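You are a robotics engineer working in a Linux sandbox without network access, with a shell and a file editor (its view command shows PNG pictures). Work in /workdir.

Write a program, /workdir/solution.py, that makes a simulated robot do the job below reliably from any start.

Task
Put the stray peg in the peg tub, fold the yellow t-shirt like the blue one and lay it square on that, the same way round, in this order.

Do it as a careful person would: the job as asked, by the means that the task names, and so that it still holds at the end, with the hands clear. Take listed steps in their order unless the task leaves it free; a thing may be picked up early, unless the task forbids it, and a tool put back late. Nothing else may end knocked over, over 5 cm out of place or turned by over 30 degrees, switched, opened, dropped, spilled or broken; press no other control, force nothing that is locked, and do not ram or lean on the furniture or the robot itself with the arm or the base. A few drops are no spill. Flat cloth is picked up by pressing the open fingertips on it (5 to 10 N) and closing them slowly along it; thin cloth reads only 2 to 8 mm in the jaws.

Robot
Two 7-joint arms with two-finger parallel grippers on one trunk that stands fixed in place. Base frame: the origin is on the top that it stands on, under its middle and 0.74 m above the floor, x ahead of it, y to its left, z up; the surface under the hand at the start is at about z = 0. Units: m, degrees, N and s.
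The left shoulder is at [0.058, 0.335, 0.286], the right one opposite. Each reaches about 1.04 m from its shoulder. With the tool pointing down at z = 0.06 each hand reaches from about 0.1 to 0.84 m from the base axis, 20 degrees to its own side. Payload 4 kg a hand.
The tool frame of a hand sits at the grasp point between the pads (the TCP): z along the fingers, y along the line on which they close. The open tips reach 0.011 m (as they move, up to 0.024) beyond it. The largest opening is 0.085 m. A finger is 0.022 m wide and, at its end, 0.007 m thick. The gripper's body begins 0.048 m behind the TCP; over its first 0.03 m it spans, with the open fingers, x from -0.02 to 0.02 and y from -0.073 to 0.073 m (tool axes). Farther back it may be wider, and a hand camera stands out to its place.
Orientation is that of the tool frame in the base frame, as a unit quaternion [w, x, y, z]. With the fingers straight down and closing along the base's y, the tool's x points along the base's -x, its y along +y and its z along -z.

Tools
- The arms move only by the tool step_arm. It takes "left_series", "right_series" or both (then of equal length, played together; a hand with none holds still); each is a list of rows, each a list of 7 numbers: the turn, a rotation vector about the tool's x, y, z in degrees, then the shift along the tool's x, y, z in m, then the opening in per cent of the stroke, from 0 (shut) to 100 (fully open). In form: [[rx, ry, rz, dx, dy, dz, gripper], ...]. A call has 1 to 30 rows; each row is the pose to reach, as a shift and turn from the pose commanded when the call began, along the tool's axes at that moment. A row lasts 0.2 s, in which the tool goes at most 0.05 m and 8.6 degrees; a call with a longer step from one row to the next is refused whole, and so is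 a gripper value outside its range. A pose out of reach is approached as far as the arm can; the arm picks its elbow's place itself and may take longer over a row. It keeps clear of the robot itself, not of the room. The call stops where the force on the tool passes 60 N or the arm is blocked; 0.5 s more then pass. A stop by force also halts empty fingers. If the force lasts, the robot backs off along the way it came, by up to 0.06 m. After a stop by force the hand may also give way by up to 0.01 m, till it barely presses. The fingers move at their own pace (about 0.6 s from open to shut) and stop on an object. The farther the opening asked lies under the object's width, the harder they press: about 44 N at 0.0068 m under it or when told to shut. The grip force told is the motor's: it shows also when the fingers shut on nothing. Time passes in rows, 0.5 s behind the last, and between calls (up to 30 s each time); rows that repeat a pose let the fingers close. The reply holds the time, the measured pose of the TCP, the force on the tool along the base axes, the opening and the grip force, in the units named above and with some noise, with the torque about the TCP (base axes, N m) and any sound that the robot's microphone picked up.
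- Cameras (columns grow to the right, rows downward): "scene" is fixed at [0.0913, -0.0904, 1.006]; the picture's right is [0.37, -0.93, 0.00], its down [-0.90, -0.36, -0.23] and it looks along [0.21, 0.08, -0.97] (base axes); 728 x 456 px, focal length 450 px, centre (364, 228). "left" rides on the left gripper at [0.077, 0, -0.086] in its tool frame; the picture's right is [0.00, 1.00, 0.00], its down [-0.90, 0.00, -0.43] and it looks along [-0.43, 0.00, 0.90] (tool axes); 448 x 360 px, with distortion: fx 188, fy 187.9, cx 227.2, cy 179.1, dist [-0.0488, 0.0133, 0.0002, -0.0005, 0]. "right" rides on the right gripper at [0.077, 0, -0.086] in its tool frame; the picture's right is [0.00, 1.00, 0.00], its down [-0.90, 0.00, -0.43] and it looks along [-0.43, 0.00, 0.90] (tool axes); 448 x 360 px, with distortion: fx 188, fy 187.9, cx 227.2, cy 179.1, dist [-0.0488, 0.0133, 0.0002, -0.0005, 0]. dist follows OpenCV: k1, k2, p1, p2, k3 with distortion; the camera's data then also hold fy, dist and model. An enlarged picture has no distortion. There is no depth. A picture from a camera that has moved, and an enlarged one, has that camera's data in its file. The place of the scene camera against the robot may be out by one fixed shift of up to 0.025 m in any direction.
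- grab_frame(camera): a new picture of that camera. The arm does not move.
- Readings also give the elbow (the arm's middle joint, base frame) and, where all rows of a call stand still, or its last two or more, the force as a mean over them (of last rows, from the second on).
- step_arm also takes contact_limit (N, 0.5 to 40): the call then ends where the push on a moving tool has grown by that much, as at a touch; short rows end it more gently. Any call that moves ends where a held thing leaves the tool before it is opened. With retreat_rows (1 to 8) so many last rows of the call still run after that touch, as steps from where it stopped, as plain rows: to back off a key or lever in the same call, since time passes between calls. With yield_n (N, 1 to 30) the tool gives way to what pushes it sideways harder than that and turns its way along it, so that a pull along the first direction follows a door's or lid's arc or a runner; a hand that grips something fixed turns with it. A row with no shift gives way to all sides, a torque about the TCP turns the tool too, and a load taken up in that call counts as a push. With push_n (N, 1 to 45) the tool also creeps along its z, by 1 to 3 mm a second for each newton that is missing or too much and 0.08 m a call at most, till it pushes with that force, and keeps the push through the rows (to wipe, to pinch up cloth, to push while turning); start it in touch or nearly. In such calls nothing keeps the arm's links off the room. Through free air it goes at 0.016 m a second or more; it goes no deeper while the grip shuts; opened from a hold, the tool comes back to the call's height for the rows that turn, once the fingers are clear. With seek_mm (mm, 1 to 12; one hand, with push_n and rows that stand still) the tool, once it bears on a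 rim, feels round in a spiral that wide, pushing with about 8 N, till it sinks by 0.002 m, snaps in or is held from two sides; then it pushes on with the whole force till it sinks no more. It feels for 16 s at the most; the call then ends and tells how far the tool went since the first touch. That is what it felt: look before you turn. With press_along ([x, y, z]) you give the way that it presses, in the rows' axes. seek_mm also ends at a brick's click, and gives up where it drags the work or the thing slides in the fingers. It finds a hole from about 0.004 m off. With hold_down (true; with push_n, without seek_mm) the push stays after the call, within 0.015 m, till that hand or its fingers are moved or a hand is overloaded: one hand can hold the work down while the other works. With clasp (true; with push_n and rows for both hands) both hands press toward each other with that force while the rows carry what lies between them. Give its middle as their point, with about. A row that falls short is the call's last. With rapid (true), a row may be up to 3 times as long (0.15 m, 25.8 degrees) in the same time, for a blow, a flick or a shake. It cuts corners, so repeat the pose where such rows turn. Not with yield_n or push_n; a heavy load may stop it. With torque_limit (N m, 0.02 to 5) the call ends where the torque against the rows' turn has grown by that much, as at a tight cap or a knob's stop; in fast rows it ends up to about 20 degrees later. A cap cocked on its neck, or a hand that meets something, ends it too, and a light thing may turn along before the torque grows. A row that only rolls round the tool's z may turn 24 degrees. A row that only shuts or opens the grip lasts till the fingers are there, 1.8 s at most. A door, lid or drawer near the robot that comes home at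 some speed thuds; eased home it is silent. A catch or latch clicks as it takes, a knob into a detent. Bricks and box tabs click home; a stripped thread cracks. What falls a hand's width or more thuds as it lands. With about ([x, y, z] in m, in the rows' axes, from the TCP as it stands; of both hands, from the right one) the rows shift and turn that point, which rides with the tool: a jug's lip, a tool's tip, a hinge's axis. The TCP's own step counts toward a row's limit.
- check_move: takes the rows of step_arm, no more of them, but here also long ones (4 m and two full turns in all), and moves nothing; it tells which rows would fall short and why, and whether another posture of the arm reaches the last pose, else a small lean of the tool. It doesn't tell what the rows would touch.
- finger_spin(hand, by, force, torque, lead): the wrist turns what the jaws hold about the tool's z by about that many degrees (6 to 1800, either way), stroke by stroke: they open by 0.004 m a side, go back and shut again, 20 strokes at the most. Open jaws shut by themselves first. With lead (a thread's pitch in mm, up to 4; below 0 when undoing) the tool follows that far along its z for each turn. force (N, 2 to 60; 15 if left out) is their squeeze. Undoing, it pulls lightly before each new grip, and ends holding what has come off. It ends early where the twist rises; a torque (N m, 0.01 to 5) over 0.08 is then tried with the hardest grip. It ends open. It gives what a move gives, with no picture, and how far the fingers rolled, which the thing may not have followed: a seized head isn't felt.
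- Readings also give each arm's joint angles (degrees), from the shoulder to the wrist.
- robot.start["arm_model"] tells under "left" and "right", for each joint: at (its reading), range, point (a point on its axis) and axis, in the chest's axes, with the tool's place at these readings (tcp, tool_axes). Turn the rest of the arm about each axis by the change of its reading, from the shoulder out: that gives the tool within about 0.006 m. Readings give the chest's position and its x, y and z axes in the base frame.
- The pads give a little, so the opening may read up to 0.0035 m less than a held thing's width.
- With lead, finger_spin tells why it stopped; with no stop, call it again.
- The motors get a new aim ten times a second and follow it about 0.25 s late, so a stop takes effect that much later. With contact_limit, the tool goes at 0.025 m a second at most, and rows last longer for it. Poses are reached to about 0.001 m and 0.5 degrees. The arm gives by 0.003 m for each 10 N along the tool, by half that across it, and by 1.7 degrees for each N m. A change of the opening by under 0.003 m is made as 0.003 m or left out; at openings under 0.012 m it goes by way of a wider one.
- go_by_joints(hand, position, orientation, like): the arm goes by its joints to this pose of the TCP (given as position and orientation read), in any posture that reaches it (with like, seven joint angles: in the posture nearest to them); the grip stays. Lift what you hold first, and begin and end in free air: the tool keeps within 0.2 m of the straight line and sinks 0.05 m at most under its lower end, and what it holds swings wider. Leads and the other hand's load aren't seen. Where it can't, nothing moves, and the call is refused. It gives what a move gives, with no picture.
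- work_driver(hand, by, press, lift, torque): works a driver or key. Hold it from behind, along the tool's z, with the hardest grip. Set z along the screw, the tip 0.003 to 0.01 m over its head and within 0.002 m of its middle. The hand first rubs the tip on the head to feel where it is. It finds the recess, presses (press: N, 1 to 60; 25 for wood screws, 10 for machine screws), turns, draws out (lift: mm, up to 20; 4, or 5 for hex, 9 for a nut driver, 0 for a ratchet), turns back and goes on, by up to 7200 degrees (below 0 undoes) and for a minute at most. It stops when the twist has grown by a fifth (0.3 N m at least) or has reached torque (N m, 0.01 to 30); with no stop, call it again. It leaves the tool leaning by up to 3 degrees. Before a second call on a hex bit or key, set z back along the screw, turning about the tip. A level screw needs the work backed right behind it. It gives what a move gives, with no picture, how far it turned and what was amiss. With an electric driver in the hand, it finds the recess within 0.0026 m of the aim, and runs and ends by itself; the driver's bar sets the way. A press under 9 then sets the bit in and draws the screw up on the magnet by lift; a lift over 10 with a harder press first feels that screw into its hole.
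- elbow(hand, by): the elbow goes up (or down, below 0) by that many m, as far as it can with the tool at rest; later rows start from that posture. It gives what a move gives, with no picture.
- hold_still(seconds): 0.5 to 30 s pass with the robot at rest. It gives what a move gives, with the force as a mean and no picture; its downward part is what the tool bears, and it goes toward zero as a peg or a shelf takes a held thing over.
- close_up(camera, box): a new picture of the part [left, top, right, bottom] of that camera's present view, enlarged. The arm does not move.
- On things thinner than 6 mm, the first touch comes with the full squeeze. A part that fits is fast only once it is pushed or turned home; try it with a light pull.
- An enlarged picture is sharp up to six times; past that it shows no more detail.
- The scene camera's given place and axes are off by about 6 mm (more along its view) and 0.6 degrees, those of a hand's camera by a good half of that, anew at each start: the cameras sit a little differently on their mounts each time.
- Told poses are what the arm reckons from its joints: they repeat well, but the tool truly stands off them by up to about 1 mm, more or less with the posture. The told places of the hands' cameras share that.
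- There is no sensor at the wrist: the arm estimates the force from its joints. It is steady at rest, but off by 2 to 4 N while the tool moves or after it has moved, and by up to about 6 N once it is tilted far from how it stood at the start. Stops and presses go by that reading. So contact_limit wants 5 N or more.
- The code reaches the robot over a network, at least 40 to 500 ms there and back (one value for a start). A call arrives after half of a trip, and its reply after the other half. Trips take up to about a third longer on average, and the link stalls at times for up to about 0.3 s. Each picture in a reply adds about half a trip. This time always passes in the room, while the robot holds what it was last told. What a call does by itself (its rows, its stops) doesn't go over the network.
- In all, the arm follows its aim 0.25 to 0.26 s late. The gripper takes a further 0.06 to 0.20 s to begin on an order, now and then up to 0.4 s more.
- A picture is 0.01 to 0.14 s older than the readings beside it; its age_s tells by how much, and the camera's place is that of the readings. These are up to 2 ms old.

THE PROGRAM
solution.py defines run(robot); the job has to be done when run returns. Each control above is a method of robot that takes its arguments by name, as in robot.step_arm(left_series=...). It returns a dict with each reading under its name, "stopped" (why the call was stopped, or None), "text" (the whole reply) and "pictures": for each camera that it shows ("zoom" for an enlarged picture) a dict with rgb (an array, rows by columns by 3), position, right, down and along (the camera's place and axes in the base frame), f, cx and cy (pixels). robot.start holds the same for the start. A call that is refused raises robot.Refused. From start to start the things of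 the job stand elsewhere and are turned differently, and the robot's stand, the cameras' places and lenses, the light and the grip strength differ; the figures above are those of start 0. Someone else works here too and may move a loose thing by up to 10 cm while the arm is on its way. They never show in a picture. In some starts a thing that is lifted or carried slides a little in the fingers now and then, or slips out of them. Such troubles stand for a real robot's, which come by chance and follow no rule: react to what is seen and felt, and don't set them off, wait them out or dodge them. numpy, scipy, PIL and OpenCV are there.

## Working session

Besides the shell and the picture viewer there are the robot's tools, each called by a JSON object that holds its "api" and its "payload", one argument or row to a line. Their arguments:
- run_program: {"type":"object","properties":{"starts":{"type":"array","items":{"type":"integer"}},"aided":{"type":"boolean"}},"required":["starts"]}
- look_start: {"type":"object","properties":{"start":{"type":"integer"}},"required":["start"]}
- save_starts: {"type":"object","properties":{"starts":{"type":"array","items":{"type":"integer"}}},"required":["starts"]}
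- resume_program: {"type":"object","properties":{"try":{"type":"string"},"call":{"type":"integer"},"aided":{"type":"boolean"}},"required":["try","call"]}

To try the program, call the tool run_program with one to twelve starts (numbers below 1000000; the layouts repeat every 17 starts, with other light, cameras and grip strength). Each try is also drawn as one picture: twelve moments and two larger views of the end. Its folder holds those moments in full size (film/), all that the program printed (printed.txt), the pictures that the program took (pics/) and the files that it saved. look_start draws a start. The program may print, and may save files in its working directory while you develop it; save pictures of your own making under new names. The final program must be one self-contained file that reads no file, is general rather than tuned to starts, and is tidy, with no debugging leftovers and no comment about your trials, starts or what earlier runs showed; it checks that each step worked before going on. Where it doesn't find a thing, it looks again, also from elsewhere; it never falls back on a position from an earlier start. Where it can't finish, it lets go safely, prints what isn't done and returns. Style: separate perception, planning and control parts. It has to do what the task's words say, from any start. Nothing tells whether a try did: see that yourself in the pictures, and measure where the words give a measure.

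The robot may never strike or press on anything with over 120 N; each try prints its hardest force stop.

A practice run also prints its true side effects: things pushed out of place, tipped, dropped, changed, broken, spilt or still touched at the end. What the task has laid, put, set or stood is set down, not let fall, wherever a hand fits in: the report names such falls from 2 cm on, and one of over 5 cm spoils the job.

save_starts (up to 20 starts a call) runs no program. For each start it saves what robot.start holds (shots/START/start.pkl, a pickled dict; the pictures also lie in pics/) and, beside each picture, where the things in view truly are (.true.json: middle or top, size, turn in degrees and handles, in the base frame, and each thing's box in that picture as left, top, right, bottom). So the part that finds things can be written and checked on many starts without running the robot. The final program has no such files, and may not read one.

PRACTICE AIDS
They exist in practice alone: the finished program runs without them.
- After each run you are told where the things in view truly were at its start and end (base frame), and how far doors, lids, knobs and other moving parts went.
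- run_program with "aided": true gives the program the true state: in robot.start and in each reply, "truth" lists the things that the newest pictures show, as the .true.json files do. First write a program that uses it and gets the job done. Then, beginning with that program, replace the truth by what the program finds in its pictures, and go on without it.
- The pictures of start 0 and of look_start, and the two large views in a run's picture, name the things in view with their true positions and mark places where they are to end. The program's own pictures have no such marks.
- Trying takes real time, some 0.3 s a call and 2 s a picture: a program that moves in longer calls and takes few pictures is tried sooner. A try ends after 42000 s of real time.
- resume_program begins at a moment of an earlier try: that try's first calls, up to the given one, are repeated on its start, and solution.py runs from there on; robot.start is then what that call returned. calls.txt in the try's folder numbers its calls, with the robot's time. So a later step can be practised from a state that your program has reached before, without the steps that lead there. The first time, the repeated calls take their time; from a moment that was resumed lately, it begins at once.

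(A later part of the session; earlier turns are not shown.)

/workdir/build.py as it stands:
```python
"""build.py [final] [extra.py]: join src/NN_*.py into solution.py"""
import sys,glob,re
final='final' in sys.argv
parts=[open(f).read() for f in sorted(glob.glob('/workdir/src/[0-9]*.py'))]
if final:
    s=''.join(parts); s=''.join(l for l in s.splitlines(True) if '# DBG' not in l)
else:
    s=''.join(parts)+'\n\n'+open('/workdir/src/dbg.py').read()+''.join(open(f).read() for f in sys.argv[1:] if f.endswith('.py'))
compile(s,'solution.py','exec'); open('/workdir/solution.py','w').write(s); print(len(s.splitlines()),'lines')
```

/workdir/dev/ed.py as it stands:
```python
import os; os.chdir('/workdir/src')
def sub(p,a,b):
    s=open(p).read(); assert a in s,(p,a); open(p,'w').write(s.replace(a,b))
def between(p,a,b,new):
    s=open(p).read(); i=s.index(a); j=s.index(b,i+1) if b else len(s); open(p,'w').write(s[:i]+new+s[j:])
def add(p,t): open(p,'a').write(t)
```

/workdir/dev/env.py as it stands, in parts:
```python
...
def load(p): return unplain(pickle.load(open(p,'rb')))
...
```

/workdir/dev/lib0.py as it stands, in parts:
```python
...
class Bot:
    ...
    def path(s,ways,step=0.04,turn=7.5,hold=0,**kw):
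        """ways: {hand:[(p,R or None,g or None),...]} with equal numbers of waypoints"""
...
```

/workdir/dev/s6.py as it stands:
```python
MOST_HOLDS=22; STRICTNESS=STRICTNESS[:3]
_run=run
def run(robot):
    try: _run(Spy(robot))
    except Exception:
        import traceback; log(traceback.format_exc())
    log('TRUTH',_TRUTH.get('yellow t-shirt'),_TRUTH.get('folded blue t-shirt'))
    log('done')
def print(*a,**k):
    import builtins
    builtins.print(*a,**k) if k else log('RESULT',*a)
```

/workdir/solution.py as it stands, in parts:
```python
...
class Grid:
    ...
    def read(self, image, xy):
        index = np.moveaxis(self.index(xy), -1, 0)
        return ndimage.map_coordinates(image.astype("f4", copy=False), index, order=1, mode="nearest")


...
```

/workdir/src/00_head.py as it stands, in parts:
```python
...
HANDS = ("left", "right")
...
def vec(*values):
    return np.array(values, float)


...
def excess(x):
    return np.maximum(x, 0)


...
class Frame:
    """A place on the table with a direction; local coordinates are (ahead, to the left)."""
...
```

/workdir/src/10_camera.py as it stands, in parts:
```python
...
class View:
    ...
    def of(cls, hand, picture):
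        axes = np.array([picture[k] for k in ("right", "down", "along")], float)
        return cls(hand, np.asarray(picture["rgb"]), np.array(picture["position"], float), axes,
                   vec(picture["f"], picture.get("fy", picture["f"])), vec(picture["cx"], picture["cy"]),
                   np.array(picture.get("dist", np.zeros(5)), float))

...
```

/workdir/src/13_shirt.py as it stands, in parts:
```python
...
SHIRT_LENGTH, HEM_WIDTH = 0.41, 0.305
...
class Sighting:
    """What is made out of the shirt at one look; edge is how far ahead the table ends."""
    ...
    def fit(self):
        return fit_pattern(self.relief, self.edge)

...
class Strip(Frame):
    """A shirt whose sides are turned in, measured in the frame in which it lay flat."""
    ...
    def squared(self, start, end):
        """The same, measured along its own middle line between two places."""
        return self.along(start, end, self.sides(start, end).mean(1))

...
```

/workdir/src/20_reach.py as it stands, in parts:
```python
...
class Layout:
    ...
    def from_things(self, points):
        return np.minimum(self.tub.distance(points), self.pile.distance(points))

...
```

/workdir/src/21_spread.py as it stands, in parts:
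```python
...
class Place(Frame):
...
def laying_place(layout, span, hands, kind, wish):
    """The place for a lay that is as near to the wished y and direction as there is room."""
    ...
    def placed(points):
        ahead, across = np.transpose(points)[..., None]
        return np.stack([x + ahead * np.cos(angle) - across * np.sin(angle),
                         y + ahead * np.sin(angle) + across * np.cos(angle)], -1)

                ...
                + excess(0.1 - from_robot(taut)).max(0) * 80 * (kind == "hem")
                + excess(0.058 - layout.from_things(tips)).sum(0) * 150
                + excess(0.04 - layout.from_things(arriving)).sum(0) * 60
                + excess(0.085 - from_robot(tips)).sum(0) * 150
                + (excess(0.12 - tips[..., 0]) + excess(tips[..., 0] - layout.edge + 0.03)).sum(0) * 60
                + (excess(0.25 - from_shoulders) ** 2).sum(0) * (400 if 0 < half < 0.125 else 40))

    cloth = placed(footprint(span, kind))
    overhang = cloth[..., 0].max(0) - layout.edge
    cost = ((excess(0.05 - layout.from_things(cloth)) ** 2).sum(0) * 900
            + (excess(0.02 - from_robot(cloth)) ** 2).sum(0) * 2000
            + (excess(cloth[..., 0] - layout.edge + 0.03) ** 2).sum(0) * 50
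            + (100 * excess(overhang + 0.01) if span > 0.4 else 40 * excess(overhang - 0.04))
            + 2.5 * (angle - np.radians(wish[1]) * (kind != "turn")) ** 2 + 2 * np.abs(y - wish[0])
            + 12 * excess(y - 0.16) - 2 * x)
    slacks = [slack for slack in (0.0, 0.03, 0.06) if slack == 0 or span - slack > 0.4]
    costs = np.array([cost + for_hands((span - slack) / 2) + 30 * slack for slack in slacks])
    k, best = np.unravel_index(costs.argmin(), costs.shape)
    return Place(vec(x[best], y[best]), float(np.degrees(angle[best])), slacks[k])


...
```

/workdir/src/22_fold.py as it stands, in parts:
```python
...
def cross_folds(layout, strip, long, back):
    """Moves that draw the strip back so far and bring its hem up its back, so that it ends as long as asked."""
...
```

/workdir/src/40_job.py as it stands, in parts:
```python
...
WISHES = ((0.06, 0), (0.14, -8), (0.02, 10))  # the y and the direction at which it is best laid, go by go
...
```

View /workdir/pics/b.png

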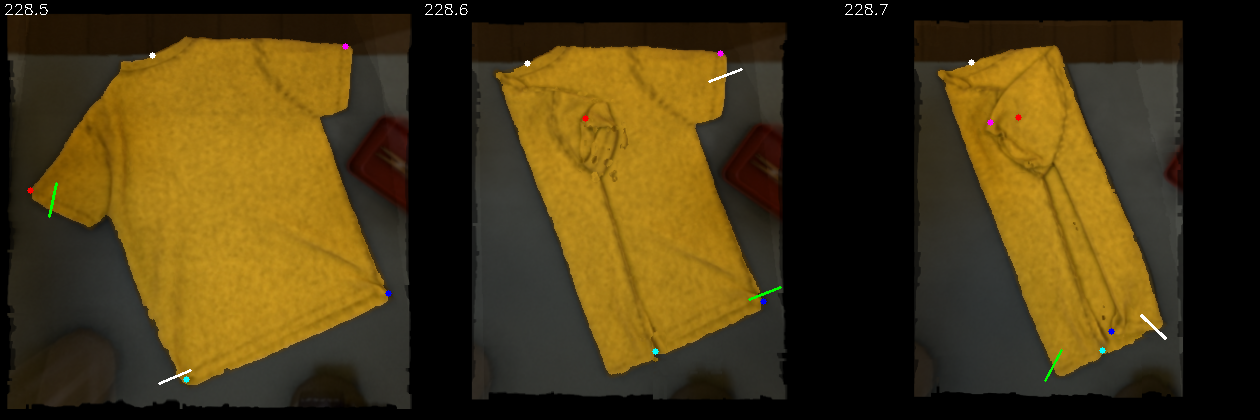

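View /workdir/pics/a.png

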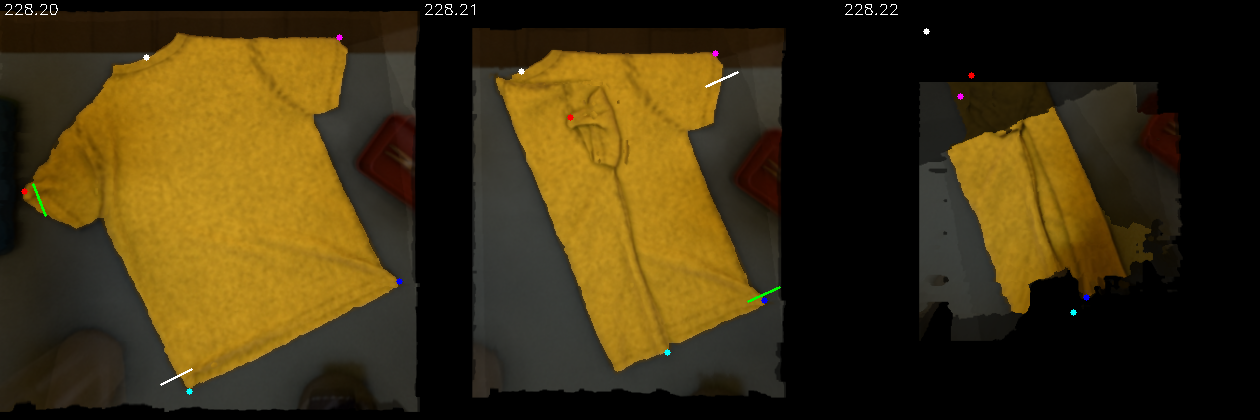

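```bash
cd /workdir/dev; grep -E "HALF" ../runs/051*/log.txt | cut -c9-60; cat > t71.py <<'EOF'
from env import *
d=load('/workdir/runs/051_start228/look07.pkl'); L=d['layout']; print(L)
S=Sighting(load('/workdir/runs/051_start228/look05.pkl')['relief'],L.edge)
for dx in (0,.01,.02,.03,.04):
    R=d['relief']; import copy
    g=copy.deepcopy(R.grid); print(g) if dx==0 else 0
    k=[f for f in g.__dataclass_fields__][0]; g=replace(g,**{k:getattr(g,k)+vec(dx,0)})
    R=replace(R,grid=g)
    strip=Strip.of(R,Frame(S.fit.origin+(dx,0),S.fit.angle)).squared(-0.3,-0.05)
    m=cross_folds(L,strip,.22,0)
    print(dx,[( {h:(q.p[:2].round(3).tolist(),round(q.side),q.lean.tolist(),round(q.lean@q.inward)) for h,q in x.pinches.items()},round(x.cost,1)) for x in m[:2]])
EOF
python3 t71.py
```

```text
051_start121/log.txt:HALF wider 2 shift -8.0 -1.4 [ 
051_start131/log.txt:HALF wider -6 shift -2.0 -4.5 [
051_start147/log.txt:HALF wider 11 shift -3.0 -0.6 [
051_start164/log.txt:HALF wider 12 shift -2.0 1.0 [ 
051_start220/log.txt:HALF wider 0 shift -2.0 -1.0 [ 
051_start227/log.txt:HALF wider 2 shift -2.0 -0.2 [ 
051_start228/log.txt:HALF wider -14 shift -1.0 -0.8 
051_start228/log.txt:HALF wider -28 shift 5.0 -1.9 [
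051_start234/log.txt:HALF wider 8 shift 2.0 0.6 [ 0.
051_start236/log.txt:HALF wider 5 shift -6.0 -1.9 [ 
051_start259/log.txt:HALF wider -7 shift -1.0 -0.3 [
051_start269/log.txt:HALF wider -16 shift -2.0 -0.8 
051_start269/log.txt:HALF wider -4 shift 1.0 -0.4 [ 
051_start277/log.txt:HALF wider 11 shift -0.0 -0.2 [
Layout(table=Box(origin=array([0.191, 0.17 ]), angle=0.0, size=array([0.582, 1.197]), top=0.0), tub=Box(origin=array([ 0.328, -0.1  ]), angle=np.float64(54.46232223510742), size=array([0.133, 0.093]), top=0.04), pile=Box(origin=array([0.315, 0.511]), angle=np.float64(-1.5074310302734375), size=array([0.228, 0.188]), top=np.float64(0.03856181910944464)))
Grid(corner=array([0.533, 0.307]), shape=[np.int64(407), np.int64(292)], cell=np.float64(0.0012449552430094956))
0 [({'left': ([0.073, 0.121], 62, [-12.0, 12.0], -16), 'right': ([0.125, -0.012], -43, [-18.0, 12.0], -3)}, np.float64(4.2)), ({'left': ([0.068, 0.114], -93, [-18.0, 6.0], -18), 'right': ([0.125, -0.012], -43, [-18.0, 12.0], -3)}, np.float64(4.4))]
0.01 [({'left': ([0.084, 0.123], 62, [-6.0, 12.0], -11), 'right': ([0.135, -0.012], -43, [-18.0, 18.0], 1)}, np.float64(3.1)), ({'left': ([0.078, 0.118], -93, [-12.0, 12.0], -13), 'right': ([0.135, -0.012], -43, [-18.0, 18.0], 1)}, np.float64(3.7))]
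0.02 [({'left': ([0.088, 0.118], -93, [-6.0, 12.0], -7), 'right': ([0.145, -0.012], -43, [-18.0, 18.0], 1)}, np.float64(3.1)), ({'left': ([0.094, 0.123], 62, [-6.0, 12.0], -11), 'right': ([0.145, -0.012], -43, [-18.0, 18.0], 1)}, np.float64(3.1))]
0.03 [({'left': ([0.098, 0.118], -93, [-6.0, 12.0], -7), 'right': ([0.155, -0.012], -43, [-18.0, 18.0], 1)}, np.float64(2.3)), ({'left': ([0.098, 0.118], -93, [-6.0, 12.0], -7), 'right': ([0.161, -0.018], -18, [-18.0, 6.0], 0)}, np.float64(2.5))]
0.04 [({'left': ([0.108, 0.118], -93, [-6.0, 12.0], -7), 'right': ([0.171, -0.018], -18, [-18.0, 6.0], 0)}, np.float64(2.4)), ({'left': ([0.108, 0.118], -93, [-6.0, 12.0], -7), 'right': ([0.165, -0.012], -43, [-18.0, 12.0], -3)}, np.float64(2.5))]
```

```bash
cd /workdir/dev; python3 t43.py > /tmp/before.txt; cat > /tmp/p.py <<'EOF'
from ed import *
sub('21_spread.py','''    overhang = cloth[..., 0].max(0) - layout.edge
    cost = ((excess(0.05 - layout.from_things(cloth)) ** 2).sum(0) * 900
''','''    overhang = cloth[..., 0].max(0) - layout.edge
    folded_hem = placed([(0, 0.07), (0, -0.07)])
    cost = ((excess(0.05 - layout.from_things(cloth)) ** 2).sum(0) * 900
            + excess(0.11 - folded_hem[..., 0]).sum(0) * 100 * (kind == "hem")
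''')
EOF
PYTHONPATH=.:$PYTHONPATH python3 /tmp/p.py; python3 t43.py > /tmp/after.txt; diff /tmp/before.txt /tmp/after.txt; python3 - <<'EOF'
import sys; sys.path.insert(0,'.')
from env import *
L=load('/workdir/runs/051_start228/look07.pkl')['layout']
for w in WISHES: print(laying_place(L,HEM_WIDTH,HANDS,'hem',w))
EOF
```

```text
8c8
< 7 edge 0.48 [0.12 0.05] 25 over 23  | 7 edge 0.48 [0.12 0.05] 25 over 23  | 7 edge 0.48 [0.12 0.05] 25 over 23  | 
---
> 7 edge 0.48 [0.14 0.05] 25 over 43  | 7 edge 0.48 [0.14 0.05] 25 over 43  | 7 edge 0.48 [0.14 0.05] 25 over 43  | 
Place(origin=array([0.14, 0.05]), angle=25.0, slack=0.0)
Place(origin=array([0.14, 0.05]), angle=25.0, slack=0.0)
Place(origin=array([0.14, 0.05]), angle=25.0, slack=0.0)
```

```bash
cd /workdir; for s in 121 220; do grep -B2 -A2 "out of reach" runs/051_start$s/log.txt | cut -c1-300; done; cat src/13_shirt.py
```

```text
  [504.9 3143s] | l [0.357 0.492 0.075] s105 l[-21.  -6.] d[-0.  0.  0.] g7.5 F[-1.3, -0.7, 1.1] e0.34 | r [0.394 0.352 0.077] s-75 l[-12.  18.] d[-1. -4.  2.] g4.9 F[-3.2, -1.9, 1.8] e0.01
  [510.1 3197s] | l [0.386 0.5   0.143] s105 l[-21.  -6.] d[0. 0. 0.] g33.6 F[0.1, -0.6, -0.5] e0.33 | r [0.423 0.358 0.114] s-75 l[-12.  18.] d[0. 0. 0.] g20.9 F[-0.5, 0.5, -1.0] e0.00 
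    >> ['right hand out of reach, approached as far as the arm can: row 6 (row 6: joint 4 at its end (1 is at the shoulder); short by 0.024 m and 0.0 degrees)'] [[0.6, 40.2, 40.9, 94.5, -17.5, 75.5, -59.9], [54.2, 79.9, 27.9, 1.6, -48.0, 90.8, -130.0]]
  [512.1 3198s] | l [0.386 0.5   0.169] s105 l[-21.  -6.] d[ 0. -0. -1.] g33.6 F[0.6, -0.6, -0.4] e0.33 | r [0.422 0.357 0.17 ] s-75 l[-6. 22.] d[-0. -1. -0.] g20.9 F[0.9, 0.5, -1.6] e0.00
  [515.6 3200s] | l [0.341 0.45  0.479] s0 l[0. 0.] d[ 1. -0. -1.] g85.3 F[1.2, -0.1, -0.8] e0.34 | r [0.281 0.149 0.42 ] s0 l[2. 0.] d[ 1. -1. -0.] g85.3 F[-1.0, 0.7, -1.1] e-0.11
  [522.2 3129s] | l [0.455 0.593 0.074] s111 l[-21.  -8.] d[ 0. -0.  1.] g4.9 F[-1.6, 0.0, 3.8] e0.42 | r [0.496 0.456 0.075] s-69 l[ 0. 42.] d[ 1. -0.  2.] g6.7 F[-0.1, 2.4, 1.0] e0.00
  [525.4 3174s] | l [0.482 0.604 0.078] s111 l[-20.  -8.] d[0. 0. 0.] g20.9 F[-1.0, 1.5, -0.9] e0.43 | r [0.52  0.464 0.081] s-69 l[ 0. 42.] d[0. 0. 0.] g29.9 F[0.2, 0.0, -0.7] e-0.00 
    >> ['right hand out of reach, approached as far as the arm can: row 5 (row 5: joint 4 at its end (1 is at the shoulder); short by 0.004 m and 0.0 degrees)'] [[-14.9, 59.7, 36.6, 64.0, -23.6, 85.7, -63.1], [51.5, 86.8, 18.1, 2.4, -47.4, 59.4, -111.8]]
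  [528.4 3186s] | l [0.483 0.604 0.17 ] s111 l[-20.  -8.] d[1. 0. 0.] g20.9 F[-0.8, 0.5, -1.8] e0.43 | r [0.52  0.465 0.168] s-69 l[ 6. 46.] d[-0.  1. -2.] g29.9 F[-0.4, 1.1, -0.9] e-0.01
  [531.9 3189s] | l [0.381 0.45  0.48 ] s0 l[0. 0.] d[ 1. -0.  0.] g85.3 F[-1.7, -0.2, -0.4] e0.35 | r [0.34  0.15  0.418] s0 l[6. 0.] d[ 0. -0. -3.] g85.3 F[1.3, 0.1, -1.5] e-0.11


# ======================================================================================
# Perception: how the shirt lies
# ======================================================================================

SHIRT_LENGTH, HEM_WIDTH = 0.41, 0.305
LAID_LENGTH = 0.435  # once it has hung from its hem
# The left half of the flat shirt's outline: the origin is between the collar's tips, x points from the hem to there.
PATTERN = {"hem": [(-SHIRT_LENGTH, 0), (-SHIRT_LENGTH, HEM_WIDTH / 2)],
           "side": [(-SHIRT_LENGTH, HEM_WIDTH / 2), (-0.185, 0.156)],
           "sleeve": [(-0.172, 0.19), (-0.1, 0.228), (-0.04, 0.135)],
           "shoulder": [(-0.04, 0.135), (0, 0.052), (-0.008, 0)]}
LANDMARKS = {"hem": vec(-SHIRT_LENGTH, HEM_WIDTH / 2), "sleeve": vec(-0.1, 0.228)}
PINCH_GAP = 0.045


@dataclass
class Spot:
    """A place on the shirt's edge to pinch, with the direction from there into the cloth."""
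    xy: np.ndarray
    inward: np.ndarray
    merit: float = 0.0
    index: int = 0
    sleeve: float = 0.0  # the chance that it is a sleeve's end
    base: float = 0.0  # the height of what it lies on

    @property
    def held(self):
        """Where the inner finger comes down."""
        return self.xy + self.inward * PINCH_GAP / 2


def edge_spots(relief):
    """Every point of the outline, with a merit that is high at thin, sharp corners."""
    grid, outline = relief.grid, relief.outline
    mask = relief.mask.astype("f4")
    reach = 0.016 / grid.cell
    cover = blur(mask, reach)
    thickness = grid.read(blur(np.clip(relief.height, 0, 0.05) * mask, reach), outline) / grid.read(cover, outline)
    inward = unit(np.stack([-grid.read(g, outline) for g in np.gradient(cover)], -1))
    sharp = 0.5 - grid.read(cover, outline)
    exposed = 0.5 - grid.read(blur(mask, 2.5 * reach), outline)
    merit = 2 * sharp + 2 * exposed - excess(thickness - 0.006) / 0.03
    inset = np.clip(0.03 * sharp, 0.003, 0.01)[:, None]
    return [Spot(*values) for values in zip(outline + inset * inward, inward, merit, itertools.count())]


def surroundings(relief, places, reach):
    """For each place, the share of the table round it that the cloth covers, and its mean height there."""
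    weights = np.exp(-cdist(places, relief.points[::7], "sqeuclidean") / (2 * reach ** 2))
    heights = np.clip(relief.height[relief.mask][::7], 0, 0.05)
    return weights.sum(1) * 7 * relief.grid.cell ** 2 / (2 * np.pi * reach ** 2), weights @ heights / weights.sum(1)


def corner_shapes(relief, corners):
    """What tells a sleeve's end from other corners: it is blunt but stands out far, has a notch and
    no long straight edge beside it, and is thicker than what lies round it."""
    outline, index = relief.outline, np.array([spot.index for spot in corners])
    close, near, wide = (surroundings(relief, outline[index], reach) for reach in (0.01, 0.03, 0.064))
    notch = ndimage.maximum_filter1d(surroundings(relief, outline, 0.014)[0], 101, mode="wrap")[index]
    sides = outline[(index[:, None, None] + np.outer((1, -1), np.arange(3, 65))) % len(outline)]
    sides = sides - sides[:, :, :1]
    chords = unit(sides[:, :, -1:])
    bows = np.abs(sides[..., 0] * chords[..., 1] - sides[..., 1] * chords[..., 0]).max(-1)
    return np.c_[close[0], wide[0], notch, 30 * np.minimum(bows, 0.04).sum(1), 30 * (close[1] - near[1])]


def along_polyline(points, step):
    points = np.asarray(points, float)
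    run = np.r_[0, np.cumsum(length(np.diff(points, axis=0)))]
    return np.stack([np.interp(np.arange(step / 2, run[-1], step), run, e) for e in points.T], -1)


def edge_distance(relief):
    """The distance from the outline for each cell, below zero on the cloth."""
    inside, outside = (ndimage.distance_transform_edt(m) for m in (relief.mask, ~relief.mask))
    return blur(outside - inside, 1) * relief.grid.cell


@dataclass
class Fit(Frame):
    """The pattern laid over the shirt; matches tells what share of each of its parts lies on the outline."""
    matches: dict
    misfit: float


def fit_pattern(relief, edge):
    """Lay the pattern over the shirt, which may hang over the table's edge and may be drawn out at its hem."""
    parts = [(name, point * (1, side)) for name, line in PATTERN.items()
             for point in along_polyline(line, 0.012) for side in (1, -1)]
    names, points = (np.array(column) for column in zip(*parts))
    weights, slack = np.where(names == "sleeve", 0.5, 1.0), np.where(names == "hem", 0.022, 0.0)
    farthest = np.where(points[:, 0] > -0.08, max(edge, relief.points[:, 0].max() - 0.006), np.inf)
    distance = edge_distance(relief)

    def gaps(x):
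        places = Frame(x[:2], 200 * x[2]).world(points + (0.19, 0))
        gap = relief.grid.read(distance, np.c_[np.minimum(places[:, 0], farthest), places[:, 1]])
        return gap - 0.8 * np.clip(gap, -slack, 0)

    def refined(x, scale):
        return least_squares(lambda y: weights * gaps(y), x, loss="cauchy", f_scale=scale, max_nfev=12)

    middle = relief.points.mean(0)
    rough = sorted((refined(np.r_[middle, angle / 200], 0.02) for angle in range(0, 360, 20)), key=lambda r: r.cost)
    x = min((refined(r.x, 0.005) for r in rough[:4]), key=lambda r: r.cost).x
    matches = {name: float((np.abs(gaps(x)[names == name]) < 0.014).mean()) for name in PATTERN}
    misfit = float(np.average(np.minimum(np.abs(gaps(x)), 0.03), weights=weights))
    return Fit(Frame(x[:2], 200 * x[2]).world((0.19, 0)), float(wrap(200 * x[2])), matches, misfit)


def print_place(relief):
    """Where the print on the shirt's front shows, or None."""
    red = morph(Colours(relief.rgb).red & relief.mask, cv2.MORPH_OPEN, 2)
    return relief.grid.cells[red].mean(0) if red.sum() * relief.grid.cell ** 2 > 0.0002 else None


def spot_near(spots, place, reach):
    """The best spot within reach of a place, or None."""
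    return max((s for s in spots if length(s.xy - place) < reach), key=lambda s: s.merit, default=None)


def bow_between(relief, a, b):
    """How far each point of the outline from spot a to spot b lies inside the straight line between them."""
    outline = np.roll(relief.outline, -a.index, 0)
    part = outline[:(b.index - a.index) % len(outline) + 1] - outline[0]
    return part @ left_of(unit(part[-1]))


def hem_likeness(relief, a, b):
    """Above zero if the outline from corner a to corner b is straight, thin, as long as the hem
    and square at both ends."""
    outline, bow = np.roll(relief.outline, -a.index, 0), bow_between(relief, a, b)
    last = len(bow) - 1
    chord = outline[last] - outline[0]
    if not (0.235 < length(chord) < 0.33 and last * STEP < 1.25 * length(chord)):
        return -1.0
    inward = left_of(unit(chord))
    sides = outline[-36] - outline[0], outline[(last + 36) % len(outline)] - outline[last]
    skew = max(abs(wrap(bearing(side) - bearing(inward))) for side in sides)
    thickness = np.median(relief.grid.read(relief.height, outline[:last] + 0.015 * inward))
    return min(1 + bow.min() / 0.03, 1 - bow.max() / 0.017, 1 - skew / 26, 1 - thickness / 0.014,
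               3 * (min(a.merit, b.merit) - 0.3))


@dataclass
class Sighting:
    """What is made out of the shirt at one look; edge is how far ahead the table ends."""
    relief: Relief
    edge: float

    @cached_property
    def spots(self):
        return edge_spots(self.relief)

    @cached_property
    def corners(self):
        """The best corners of the outline, best first."""
        found = []
        for spot in sorted(self.spots, key=lambda s: -s.merit):
            if len(found) < 9 and all(length(spot.xy - other.xy) > 0.055 for other in found):
                found.append(spot)
        return found

    @cached_property
    def fit(self):
        return fit_pattern(self.relief, self.edge)

    @cached_property
    def face_up(self):
        return print_place(self.relief) is not None

    def landmarks(self, name, reach):
        """The hem's corners or the sleeves' ends by the pattern, left one first; None unless both show."""
        pair = [spot_near(self.spots, self.fit.world(LANDMARKS[name] * (1, OUTWARD[h])), reach) for h in HANDS]
        return pair if all(pair) else None

    def farthest(self, direction):
        return max(self.spots, key=lambda spot: spot.xy @ direction)

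    def far_hem(self, place):
        """The hem's corners if it lies across the far end of a shirt that was laid from a place, else None."""
        ends = [self.farthest(heading(place.angle - 35 * OUTWARD[h])) for h in HANDS]
        ahead, across = place.local([spot.xy for spot in ends]).T
        square = ahead.mean() > 0.22 and np.ptp(ahead) < 0.07 and abs(across.mean()) < 0.07
        straight = bow_between(self.relief, *ends).max() < 0.022
        return ends if square and straight and abs(np.ptp(across) - HEM_WIDTH + 0.01) < 0.04 else None

    def likely_hem(self):
        """The corners between which the outline is most like the hem, or None."""
        likeness, pair = max(((hem_likeness(self.relief, *pair), pair) for pair in itertools.permutations(self.corners, 2)),
                             key=lambda option: option[0])
        return pair if likeness > 0 else None

    @cached_property
    def cuffed(self):
        """Whether the hem of a shirt that is spread out is turned up along its edge."""
        band = self.fit.world(np.dstack(np.meshgrid(np.arange(-0.04, 0.04, 0.003) - SHIRT_LENGTH, np.linspace(-0.11, 0.11, 15))))
        heights = self.relief.grid.read(self.relief.height * morph(self.relief.mask, cv2.MORPH_ERODE, 2), band)
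        return np.median(np.sort(heights)[:, -3]) > 0.0098

    def lies_flat(self):
        """Whether the body lies spread and smooth; a sleeve may be turned in."""
        relief, fit = self.relief, self.fit
        along, across = fit.local(relief.points).T
        heights = relief.height[relief.mask][(np.abs(across) < 0.085) & (along < -0.04) & (along > -0.33)]
        least = {"hem": 0.6, "side": 0.88, "shoulder": 0.45}
        log('  flat? mis %.1f ang %.0f' % (fit.misfit * 1000, fit.angle), np.round(list(fit.matches.values()), 1), 'up' if self.face_up else 'down', 'CUFF' * int(self.cuffed), len(heights) and np.percentile(heights, [50, 90, 98]).round(4))  # DBG
        return (fit.misfit < 0.009 and all(fit.matches[name] >= share for name, share in least.items())
                and (np.percentile(heights, (90, 98)) < (0.0095, 0.015)).all())


@dataclass
class Strip(Frame):
    """A shirt whose sides are turned in, measured in the frame in which it lay flat."""
    points: np.ndarray
    hidden: float = -np.inf  # how far it reaches where it hangs over the table's edge

    @classmethod
    def of(cls, relief, frame, hidden=-np.inf):
        return cls(frame.origin, frame.angle, frame.local(relief.points), hidden)

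    def edges(self, start, end):
        """How far it reaches to the left and to the right between two places along it."""
        across = self.points[(self.points[:, 0] > start) & (self.points[:, 0] < end), 1]
        return vec(across.max(), across.min()) if len(across) else np.zeros(2)

    def sides(self, start, end):
        """Its left and its right edge at each centimetre between two places along it."""
        return np.array([self.edges(x, x + 0.01) for x in np.arange(start, end - 0.005, 0.01)]).reshape(-1, 2)

    def ends(self, across, width=0.02):
        """Where it begins and ends along a line."""
        along = self.points[np.abs(self.points[:, 1] - across) < width / 2, 0]
        return vec(along.min(), along.max()) if len(along) else np.zeros(2)

    @property
    def extent(self):
        """Where it begins and ends as a whole."""
        return vec(self.points[:, 0].min(), self.points[:, 0].max())

    @property
    def hem(self):
        return np.median([self.ends(across)[0] for across in (-0.05, 0, 0.05)])

    @property
    def collar(self):
        return max(self.extent[1], self.hidden)

    def with_overhang(self, edge):
        """The same, at the shirt's whole length if its collar hangs over the table's edge."""
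        hangs = self.world(self.points)[:, 0].max() > edge + 0.004
        return replace(self, hidden=self.hem + LAID_LENGTH) if hangs else self

    def along(self, start, end, middles):
        """The same, measured in a frame that runs along a middle line given between two places."""
        slope, offset = np.polyfit(np.linspace(start - end, end - start, len(middles)) / 2, middles, 1)
        frame = Frame(self.world(((start + end) / 2, offset)), self.angle + np.degrees(0.8 * slope))
        frame.origin = frame.world((-(start + end) / 2, 0))
        return Strip(frame.origin, frame.angle, frame.local(self.world(self.points)), self.hidden)

    def squared(self, start, end):
        """The same, measured along its own middle line between two places."""
        return self.along(start, end, self.sides(start, end).mean(1))

    def by_open_side(self, sign):
        """The same, measured along the shirt's middle line as the side that is not yet turned in shows it."""
        return self.along(-0.37, -0.21, self.sides(-0.37, -0.21)[:, int(sign > 0)] + sign * HEM_WIDTH / 2)


def strip_faults(strip, size):
    """How far a strip is from making a neat packet of this size; each measure is 1 at the limit."""
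    upper, lower = strip.sides(-0.23, -0.05), strip.sides(-0.38, -0.23)
    left, right = np.median(upper, 0)
    both = np.vstack([upper, lower])
    return {"width": abs(left - right - size[1]) / 0.025,
            "sides": max(both[:, 0].max() - left, right - both[:, 1].min()) / 0.015,
            "hem": (left - right - np.ptp(lower, axis=1).min()) / 0.09}


def packet_faults(packet, size):
    """How far a folded shirt is from having this size and straight sides; 1 is the limit."""
    start, end = packet.extent
    sides = packet.sides(start + 0.035, end - 0.035)
    if len(sides) < 8:
        return {"length": np.inf}
    left, right = np.median(sides, 0)
    return {"length": abs(packet.collar - start - size[0]) / 0.025,
            "width": abs(left - right - size[1]) / 0.025,
            "sides": max(packet.points[:, 1].max() - left, right - packet.points[:, 1].min()) / 0.015,
            "square": max(left - sides[:, 0].min(), sides[:, 1].max() - right) / 0.03}


def stray_blue(plates, pile):
    """The area of blue cloth that shows well outside the place where the pile was measured."""
    grid = plates[0].grid
    away = np.abs(pile.distance(grid.cells) - 0.12) < 0.1
    return min((away & (p.lifted(Colours(p.rgb).blue & p.seen, grid, 0.03) > 0.5)).sum() for p in plates) * grid.cell ** 2


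def stack_faults(relief, pile):
    """How far the shirt is from lying neatly on the pile, front up and collar toward the blue one's; 1 is the limit."""
    relief = replace(relief, mask=morph(relief.mask, cv2.MORPH_OPEN, 0.004 / relief.grid.cell))
    packet, mark = Strip.of(relief, pile), print_place(relief)
    start, end = packet.extent
    if mark is None or pile.local(mark)[0] < 0 or end - start < 0.16:
        return {"way round": np.inf}
    sides, own = packet.sides(start + 0.035, end - 0.035), packet.squared(start + 0.035, end - 0.035)
    edges = np.r_[start, end, np.percentile(sides, (10, 90), axis=0).ravel()]
    wanted = np.r_[vec(-0.5, 0.5) * pile.size[0], vec(0.5, -0.5, 0.5, -0.5) * pile.size[1]]
    return {**packet_faults(own, pile.size), "edges": np.abs(edges - wanted).max() / 0.025,
            "widest": abs(np.ptp(own.points[:, 1]) - 0.003 - pile.size[1]) / 0.025,
            "turn": abs(own.angle - pile.angle) / 8, "collar": abs(own.local(mark)[1]) / 0.025,
            "smooth": (np.percentile(relief.height[relief.mask], 98) - pile.top) / 0.056}
```

```bash
cd /workdir; sed -i 's/MOST_HOLDS=22/MOST_HOLDS=28/' dev/s6.py; python3 build.py final; cat > dev/lint.py <<'EOF'
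import ast,re,collections
s=open('/workdir/solution.py').read(); t=ast.parse(s)
words=collections.Counter(re.findall(r'[A-Za-z_][A-Za-z_0-9]*',re.sub(r'""".*?"""|#.*?\n','\n',s,flags=re.S)))
for n in ast.walk(t):
    if isinstance(n,(ast.FunctionDef,ast.ClassDef)) and words[n.name]<2: print('unused def',n.name)
    if isinstance(n,ast.FunctionDef):
        st={x.id for x in ast.walk(n) if isinstance(x,ast.Name) and isinstance(x.ctx,ast.Store)}|{a.arg for a in n.args.args}
        ld={x.id for x in ast.walk(n) if isinstance(x,ast.Name) and isinstance(x.ctx,ast.Load)}
        if st-ld-{'_','self'}: print('unused var',n.name,st-ld-{'_','self'})
for n in t.body:
    if isinstance(n,ast.Assign):
        for x in ast.walk(n.targets[0]):
            if isinstance(x,ast.Name) and words[x.id]<2: print('unused const',x.id)
    if isinstance(n,(ast.Import,ast.ImportFrom)):
        for a in n.names:
            if words[a.asname or a.name]<2: print('unused import',a.name)
import builtins
defined={x.id for x in ast.walk(t) if isinstance(x,ast.Name) and isinstance(x.ctx,ast.Store)}|{x.name for x in ast.walk(t) if isinstance(x,(ast.FunctionDef,ast.ClassDef,ast.ExceptHandler))}|{x.arg for x in ast.walk(t) if isinstance(x,ast.arg)}|{a.asname or a.name for a in ast.walk(t) if isinstance(a,ast.alias)}|set(dir(builtins))
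print('undefined',{x.id for x in ast.walk(t) if isinstance(x,ast.Name)}-defined)
for k,l in enumerate(s.splitlines()):
    if len(l)>120: print(k+1,len(l),l.strip())
EOF
python3 dev/lint.py; python3 build.py dev/s6.py
```

```text
2229 lines
unused var smoothed_costs {'out'}
undefined set()
285 121 found, descriptors = cv2.SIFT_create(contrastThreshold=0.03).detectAndCompute(detail.astype("u1"), seen.astype("u1"))
620 124 merit = (min(0.2, np.median(tone[part])) - 0.3 * (1 - plain[rim].mean()) - 0.05 * (1 - colours.grey[rim].mean())
859 124 likeness, pair = max(((hem_likeness(self.relief, *pair), pair) for pair in itertools.permutations(self.corners, 2)),
866 129 band = self.fit.world(np.dstack(np.meshgrid(np.arange(-0.04, 0.04, 0.003) - SHIRT_LENGTH, np.linspace(-0.11, 0.11, 15))))
965 122 return min((away & (p.lifted(Colours(p.rgb).blue & p.seen, grid, 0.03) > 0.5)).sum() for p in plates) * grid.cell ** 2
1206 124 return replace(spot, xy=spot.held + deeper * spot.inward + inward * (abs(angle) / 12000 - PINCH_GAP / 2), inward=inward)
1276 122 wide * held * np.sign(places[:, 1]) * np.clip(-far[1] / 0.08, -1, 1), wide * held * (far[0] - 0.25) * 10]
1281 125 odds = SLEEVE_ODDS + corner_shapes(seen.relief, seen.corners) @ SHAPE_WEIGHTS + corner_places(seen, laid) @ PLACE_WEIGHTS
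1352 123 return [Hold({hand: q}, 0.0, {hand: 0.0}, cost, {hand: 0.0}) for cost, hand, q in sorted(ways, key=lambda way: way[0])]
1448 123 wishes = [{h: Pose(places[h], q.side + turn, lean, 0) for h, q in pinches.items()} for places, turn, lean in route]
1513 121 places = {h: at(frame.world((along - (1 - upright) * (pinched[h] - held), v)), z - upright * (pinched[h] - held))
1856 129 return arms.move({hand: [To(p=place - 0.05 * finger_axis(grasp.lean), side=side, lean=grasp.lean, gap=grasp.gap, rows=3),
1937 122 cut = WHOLE_TABLE.cells[np.logical_or(*(m & ~morph(p.seen, cv2.MORPH_ERODE, 2) for p, m in zip(wide, masks)))]
1979 122 """Pinch the cloth, farther in with a hand that gets less than so thick a fold; tell whether every hand has it."""
1985 122 To(p=q.p - 0.04 * finger_axis(q.lean), lean=q.lean, gap=q.gap, rows=4)] for h, q in again.items()}
2032 123 self.arms.move(self.abreast(self.hanging_place(), 0, widest, HANG_HEIGHT, hold.sides, step=0.015), contact_limit=6)
2179 121 pile = measure_pile([self.eyes.plate([v] + self.eyes.close_ups(v, rim, 1), grid) for v in views], self.floor)
2219 126 steps = ((job.survey, (peg, shirt)), (job.stow_peg, (peg, shirt)), (job.stack_shirt, (shirt,)), (job.recheck_peg, (peg,)))
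2318 lines
```

{"api": "run_program", "payload": {
  "starts": [245,262,279,252,255,256,257,258,263,264,265,266],
  "aided": true
}}

```text
start 245: the program ran to its end; ended at 305 s after 177 calls; force stops 0; side effects: none; picture: runs/053_start245/film.png
truly, at the start (base frame, m): stray peg middle [0.114, -0.088, 0.005], turned -159.0 degrees; peg tub top [0.327, -0.102, 0.004], turned 55.0 degrees; yellow t-shirt middle [0.331, 0.202, 0.022], its own corners (two of the hem, then the upper outer ends) [[0.382, 0.216, 0.005], [0.364, 0.204, 0.002], [0.286, 0.253, 0.001], [0.427, 0.137, 0.001]], the middle of its top edge [0.29, 0.151, 0.002], 23% lying open; peg tub middle [0.327, -0.102, 0.02], turned 55.0 degrees; folded blue t-shirt middle [0.312, 0.512, 0.031], turned 87.0 degrees; folded green t-shirt middle [0.314, 0.523, 0.01], turned 84.0 degrees
truly, at the end (base frame, m): stray peg middle [0.33, -0.098, 0.009], turned -126.0 degrees; peg tub top [0.327, -0.102, 0.004], turned 54.0 degrees; yellow t-shirt middle [0.333, 0.518, 0.058], its own corners (two of the hem, then the upper outer ends) [[0.29, 0.471, 0.045], [0.257, 0.581, 0.043], [0.264, 0.499, 0.06], [0.3, 0.485, 0.058]], the middle of its top edge [0.206, 0.533, 0.043], 28% lying open

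start 262: the program ran to its end; ended at 259 s after 150 calls; force stops 0; side effects: none; picture: runs/053_start262/film.png
truly, at the start (base frame, m): stray peg middle [0.114, -0.088, 0.005], turned -159.0 degrees; peg tub top [0.327, -0.102, 0.004], turned 55.0 degrees; yellow t-shirt middle [0.331, 0.202, 0.022], its own corners (two of the hem, then the upper outer ends) [[0.382, 0.216, 0.005], [0.364, 0.204, 0.002], [0.286, 0.253, 0.001], [0.427, 0.137, 0.001]], the middle of its top edge [0.29, 0.151, 0.002], 23% lying open; peg tub middle [0.327, -0.102, 0.02], turned 55.0 degrees; folded blue t-shirt middle [0.312, 0.512, 0.031], turned 87.0 degrees; folded green t-shirt middle [0.314, 0.523, 0.01], turned 84.0 degrees
truly, at the end (base frame, m): stray peg middle [0.331, -0.095, 0.009], turned -125.0 degrees; peg tub top [0.327, -0.102, 0.004], turned 55.0 degrees; yellow t-shirt middle [0.329, 0.52, 0.057], its own corners (two of the hem, then the upper outer ends) [[0.273, 0.48, 0.049], [0.256, 0.577, 0.044], [0.286, 0.52, 0.044], [0.331, 0.466, 0.057]], the middle of its top edge [0.208, 0.544, 0.043], 28% lying open

start 279: the program ran to its end; ended at 416 s after 218 calls; force stops 0; side effects: none; picture: runs/053_start279/film.png
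truly, at the start (base frame, m): stray peg middle [0.114, -0.088, 0.005], turned -159.0 degrees; peg tub top [0.327, -0.102, 0.004], turned 55.0 degrees; yellow t-shirt middle [0.331, 0.202, 0.022], its own corners (two of the hem, then the upper outer ends) [[0.382, 0.216, 0.005], [0.364, 0.204, 0.002], [0.286, 0.253, 0.001], [0.427, 0.137, 0.001]], the middle of its top edge [0.29, 0.151, 0.002], 23% lying open; peg tub middle [0.327, -0.102, 0.02], turned 55.0 degrees; folded blue t-shirt middle [0.312, 0.512, 0.031], turned 87.0 degrees; folded green t-shirt middle [0.314, 0.523, 0.01], turned 84.0 degrees
truly, at the end (base frame, m): stray peg middle [0.33, -0.099, 0.009], turned -127.0 degrees; peg tub top [0.327, -0.102, 0.004], turned 55.0 degrees; yellow t-shirt middle [0.322, 0.514, 0.057], its own corners (two of the hem, then the upper outer ends) [[0.225, 0.484, 0.048], [0.251, 0.569, 0.046], [0.285, 0.453, 0.068], [0.289, 0.503, 0.047]], the middle of its top edge [0.198, 0.53, 0.043], 28% lying open

start 252: the program ran to its end; ended at 290 s after 163 calls; force stops 0; side effects: none; picture: runs/053_start252/film.png
truly, at the start (base frame, m): stray peg middle [0.267, 0.062, 0.005], turned 72.0 degrees; peg tub top [0.454, -0.102, 0.004], turned 77.0 degrees; yellow t-shirt middle [0.401, 0.153, 0.022], its own corners (two of the hem, then the upper outer ends) [[0.446, 0.181, 0.005], [0.433, 0.165, 0.002], [0.344, 0.19, 0.001], [0.511, 0.116, 0.001]], the middle of its top edge [0.376, 0.093, 0.002], 23% lying open; peg tub middle [0.454, -0.102, 0.02], turned 77.0 degrees; folded blue t-shirt middle [0.306, 0.531, 0.031], turned 61.0 degrees; folded green t-shirt middle [0.313, 0.533, 0.01], turned 59.0 degrees
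truly, at the end (base frame, m): stray peg middle [0.453, -0.103, 0.009], turned 76.0 degrees; peg tub top [0.454, -0.102, 0.004], turned 77.0 degrees; yellow t-shirt middle [0.316, 0.528, 0.056], its own corners (two of the hem, then the upper outer ends) [[0.242, 0.544, 0.054], [0.282, 0.633, 0.045], [0.255, 0.513, 0.063], [0.272, 0.569, 0.048]], the middle of its top edge [0.221, 0.597, 0.043], 29% lying open

start 255: the program ran to its end; ended at 515 s after 233 calls; force stops 0; side effects: none; picture: runs/053_start255/film.png
truly, at the start (base frame, m): stray peg middle [0.174, -0.027, 0.005], turned 8.0 degrees; peg tub top [0.484, -0.132, 0.004], turned 73.0 degrees; yellow t-shirt middle [0.357, 0.125, 0.022], its own corners (two of the hem, then the upper outer ends) [[0.407, 0.113, 0.005], [0.387, 0.111, 0.002], [0.341, 0.191, 0.001], [0.409, 0.022, 0.001]], the middle of its top edge [0.296, 0.1, 0.002], 23% lying open; peg tub middle [0.484, -0.132, 0.02], turned 73.0 degrees; folded blue t-shirt middle [0.257, 0.454, 0.031], turned 88.0 degrees
truly, at the end (base frame, m): stray peg middle [0.483, -0.132, 0.009], turned 74.0 degrees; peg tub top [0.484, -0.132, 0.004], turned 73.0 degrees; yellow t-shirt middle [0.275, 0.456, 0.057], its own corners (two of the hem, then the upper outer ends) [[0.202, 0.409, 0.056], [0.221, 0.492, 0.055], [0.245, 0.455, 0.056], [0.227, 0.477, 0.055]], the middle of its top edge [0.157, 0.474, 0.043], 28% lying open

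start 256: the program ran to its end; ended at 331 s after 166 calls; force stops 0; side effects: none; picture: runs/053_start256/film.png
truly, at the start (base frame, m): stray peg middle [0.318, -0.033, 0.005], turned -45.0 degrees; peg tub top [0.473, -0.133, 0.004], turned 80.0 degrees; yellow t-shirt middle [0.33, 0.151, 0.022], its own corners (two of the hem, then the upper outer ends) [[0.383, 0.151, 0.005], [0.363, 0.145, 0.002], [0.3, 0.211, 0.001], [0.406, 0.063, 0.001]], the middle of its top edge [0.278, 0.112, 0.002], 23% lying open; peg tub middle [0.473, -0.133, 0.02], turned 80.0 degrees; folded blue t-shirt middle [0.307, 0.48, 0.031], turned 62.0 degrees; folded green t-shirt middle [0.314, 0.482, 0.01], turned 60.0 degrees
truly, at the end (base frame, m): stray peg middle [0.474, -0.127, 0.009], turned -99.0 degrees; peg tub top [0.473, -0.133, 0.004], turned 80.0 degrees; yellow t-shirt middle [0.319, 0.478, 0.056], its own corners (two of the hem, then the upper outer ends) [[0.245, 0.461, 0.059], [0.277, 0.573, 0.045], [0.266, 0.484, 0.067], [0.285, 0.527, 0.05]], the middle of its top edge [0.209, 0.54, 0.044], 31% lying open

start 257: the program ran to its end; ended at 310 s after 161 calls; force stops 0; side effects: none; picture: runs/053_start257/film.png
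truly, at the start (base frame, m): stray peg middle [0.154, -0.113, 0.005], turned -50.0 degrees; peg tub top [0.451, -0.191, 0.004], turned 109.0 degrees; yellow t-shirt middle [0.387, 0.171, 0.022], its own corners (two of the hem, then the upper outer ends) [[0.439, 0.171, 0.005], [0.419, 0.165, 0.002], [0.356, 0.232, 0.001], [0.461, 0.083, 0.001]], the middle of its top edge [0.334, 0.132, 0.002], 22% lying open; peg tub middle [0.451, -0.191, 0.02], turned 109.0 degrees; folded blue t-shirt middle [0.283, 0.395, 0.031], turned 105.0 degrees
truly, at the end (base frame, m): stray peg middle [0.452, -0.189, 0.009], turned -71.0 degrees; peg tub top [0.453, -0.191, 0.004], turned 109.0 degrees; yellow t-shirt middle [0.297, 0.402, 0.057], its own corners (two of the hem, then the upper outer ends) [[0.24, 0.336, 0.048], [0.218, 0.435, 0.055], [0.238, 0.381, 0.073], [0.261, 0.41, 0.049]], the middle of its top edge [0.179, 0.391, 0.043], 29% lying open

start 258: the program ran to its end; ended at 281 s after 173 calls; force stops 0; side effects: none; picture: runs/053_start258/film.png
truly, at the start (base frame, m): stray peg middle [0.191, -0.005, 0.005], turned -140.0 degrees; peg tub top [0.424, -0.144, 0.004], turned 62.0 degrees; yellow t-shirt middle [0.331, 0.186, 0.022], its own corners (two of the hem, then the upper outer ends) [[0.381, 0.199, 0.005], [0.364, 0.188, 0.002], [0.286, 0.237, 0.001], [0.425, 0.119, 0.001]], the middle of its top edge [0.289, 0.136, 0.002], 23% lying open; peg tub middle [0.424, -0.144, 0.02], turned 62.0 degrees; folded blue t-shirt middle [0.363, 0.488, 0.031], turned 84.0 degrees; folded green t-shirt middle [0.366, 0.501, 0.01], turned 82.0 degrees
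truly, at the end (base frame, m): stray peg middle [0.425, -0.142, 0.009], turned -118.0 degrees; peg tub top [0.424, -0.144, 0.004], turned 62.0 degrees; yellow t-shirt middle [0.384, 0.488, 0.058], its own corners (two of the hem, then the upper outer ends) [[0.308, 0.457, 0.048], [0.315, 0.529, 0.045], [0.32, 0.459, 0.07], [0.327, 0.521, 0.052]], the middle of its top edge [0.26, 0.507, 0.043], 27% lying open

start 263: the program ran to its end; ended at 299 s after 164 calls; force stops 0; side effects: none; picture: runs/053_start263/film.png
truly, at the start (base frame, m): stray peg middle [0.335, -0.024, 0.005], turned 78.0 degrees; peg tub top [0.469, -0.197, 0.004], turned 91.0 degrees; yellow t-shirt middle [0.465, 0.144, 0.022], its own corners (two of the hem, then the upper outer ends) [[0.512, 0.167, 0.005], [0.497, 0.152, 0.002], [0.412, 0.186, 0.001], [0.57, 0.097, 0.001]], the middle of its top edge [0.434, 0.087, 0.002], 23% lying open; folded blue t-shirt middle [0.4, 0.362, 0.031], turned 84.0 degrees; folded green t-shirt middle [0.403, 0.376, 0.01], turned 81.0 degrees; peg tub middle [0.469, -0.197, 0.02], turned 91.0 degrees
truly, at the end (base frame, m): stray peg middle [0.468, -0.202, 0.009], turned 90.0 degrees; peg tub top [0.469, -0.197, 0.004], turned 91.0 degrees; yellow t-shirt middle [0.411, 0.366, 0.057], its own corners (two of the hem, then the upper outer ends) [[0.346, 0.322, 0.046], [0.349, 0.416, 0.051], [0.35, 0.344, 0.065], [0.362, 0.37, 0.06]], the middle of its top edge [0.283, 0.384, 0.04], 30% lying open

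start 264: the program ran to its end; ended at 1314 s after 593 calls; force stops 0; side effects: none; picture: runs/053_start264/film.png
truly, at the start (base frame, m): stray peg middle [0.228, -0.028, 0.005], turned 23.0 degrees; peg tub top [0.472, -0.079, 0.004], turned 55.0 degrees; yellow t-shirt middle [0.365, 0.179, 0.022], its own corners (two of the hem, then the upper outer ends) [[0.417, 0.178, 0.005], [0.397, 0.172, 0.002], [0.336, 0.24, 0.001], [0.438, 0.089, 0.001]], the middle of its top edge [0.311, 0.141, 0.002], 23% lying open; peg tub middle [0.472, -0.079, 0.02], turned 55.0 degrees; folded blue t-shirt middle [0.31, 0.526, 0.031], turned 75.0 degrees
truly, at the end (base frame, m): stray peg middle [0.47, -0.084, 0.009], turned 54.0 degrees; peg tub top [0.472, -0.079, 0.004], turned 55.0 degrees; yellow t-shirt middle [0.323, 0.528, 0.056], its own corners (two of the hem, then the upper outer ends) [[0.25, 0.519, 0.049], [0.279, 0.592, 0.051], [0.254, 0.538, 0.048], [0.283, 0.568, 0.052]], the middle of its top edge [0.198, 0.54, 0.043], 30% lying open

start 265: the program ran to its end; ended at 333 s after 178 calls; force stops 0; side effects: none; picture: runs/053_start265/film.png
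truly, at the start (base frame, m): stray peg middle [0.327, -0.015, 0.005], turned 157.0 degrees; peg tub top [0.473, -0.218, 0.004], turned 59.0 degrees; yellow t-shirt middle [0.465, 0.177, 0.022], its own corners (two of the hem, then the upper outer ends) [[0.515, 0.192, 0.005], [0.498, 0.18, 0.002], [0.419, 0.227, 0.001], [0.562, 0.114, 0.001]], the middle of its top edge [0.425, 0.125, 0.002], 23% lying open; peg tub middle [0.473, -0.218, 0.02], turned 59.0 degrees; folded blue t-shirt middle [0.316, 0.416, 0.031], turned 84.0 degrees; folded green t-shirt middle [0.318, 0.43, 0.01], turned 81.0 degrees
truly, at the end (base frame, m): stray peg middle [0.475, -0.215, 0.009], turned -121.0 degrees; peg tub top [0.473, -0.218, 0.004], turned 59.0 degrees; yellow t-shirt middle [0.334, 0.415, 0.055], its own corners (two of the hem, then the upper outer ends) [[0.249, 0.384, 0.046], [0.287, 0.469, 0.061], [0.276, 0.39, 0.056], [0.291, 0.452, 0.059]], the middle of its top edge [0.213, 0.423, 0.043], 29% lying open

start 266: the program ran to its end; ended at 358 s after 183 calls; force stops 0; side effects: none; picture: runs/053_start266/film.png
truly, at the start (base frame, m): stray peg middle [0.104, -0.005, 0.005], turned -100.0 degrees; peg tub top [0.346, -0.098, 0.004], turned -102.0 degrees; yellow t-shirt middle [0.315, 0.165, 0.022], its own corners (two of the hem, then the upper outer ends) [[0.367, 0.159, 0.005], [0.347, 0.155, 0.002], [0.292, 0.229, 0.001], [0.381, 0.069, 0.001]], the middle of its top edge [0.259, 0.132, 0.002], 23% lying open; peg tub middle [0.346, -0.098, 0.02], turned -102.0 degrees; folded blue t-shirt middle [0.324, 0.46, 0.031], turned 118.0 degrees; folded green t-shirt middle [0.322, 0.471, 0.01], turned 116.0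 degrees
truly, at the end (base frame, m): stray peg middle [0.33, -0.121, 0.01], turned -131.0 degrees; peg tub top [0.346, -0.098, 0.004], turned -102.0 degrees; yellow t-shirt middle [0.349, 0.472, 0.057], its own corners (two of the hem, then the upper outer ends) [[0.295, 0.389, 0.047], [0.263, 0.511, 0.044], [0.315, 0.434, 0.059], [0.287, 0.473, 0.052]], the middle of its top edge [0.234, 0.424, 0.043], 30% lying open
```

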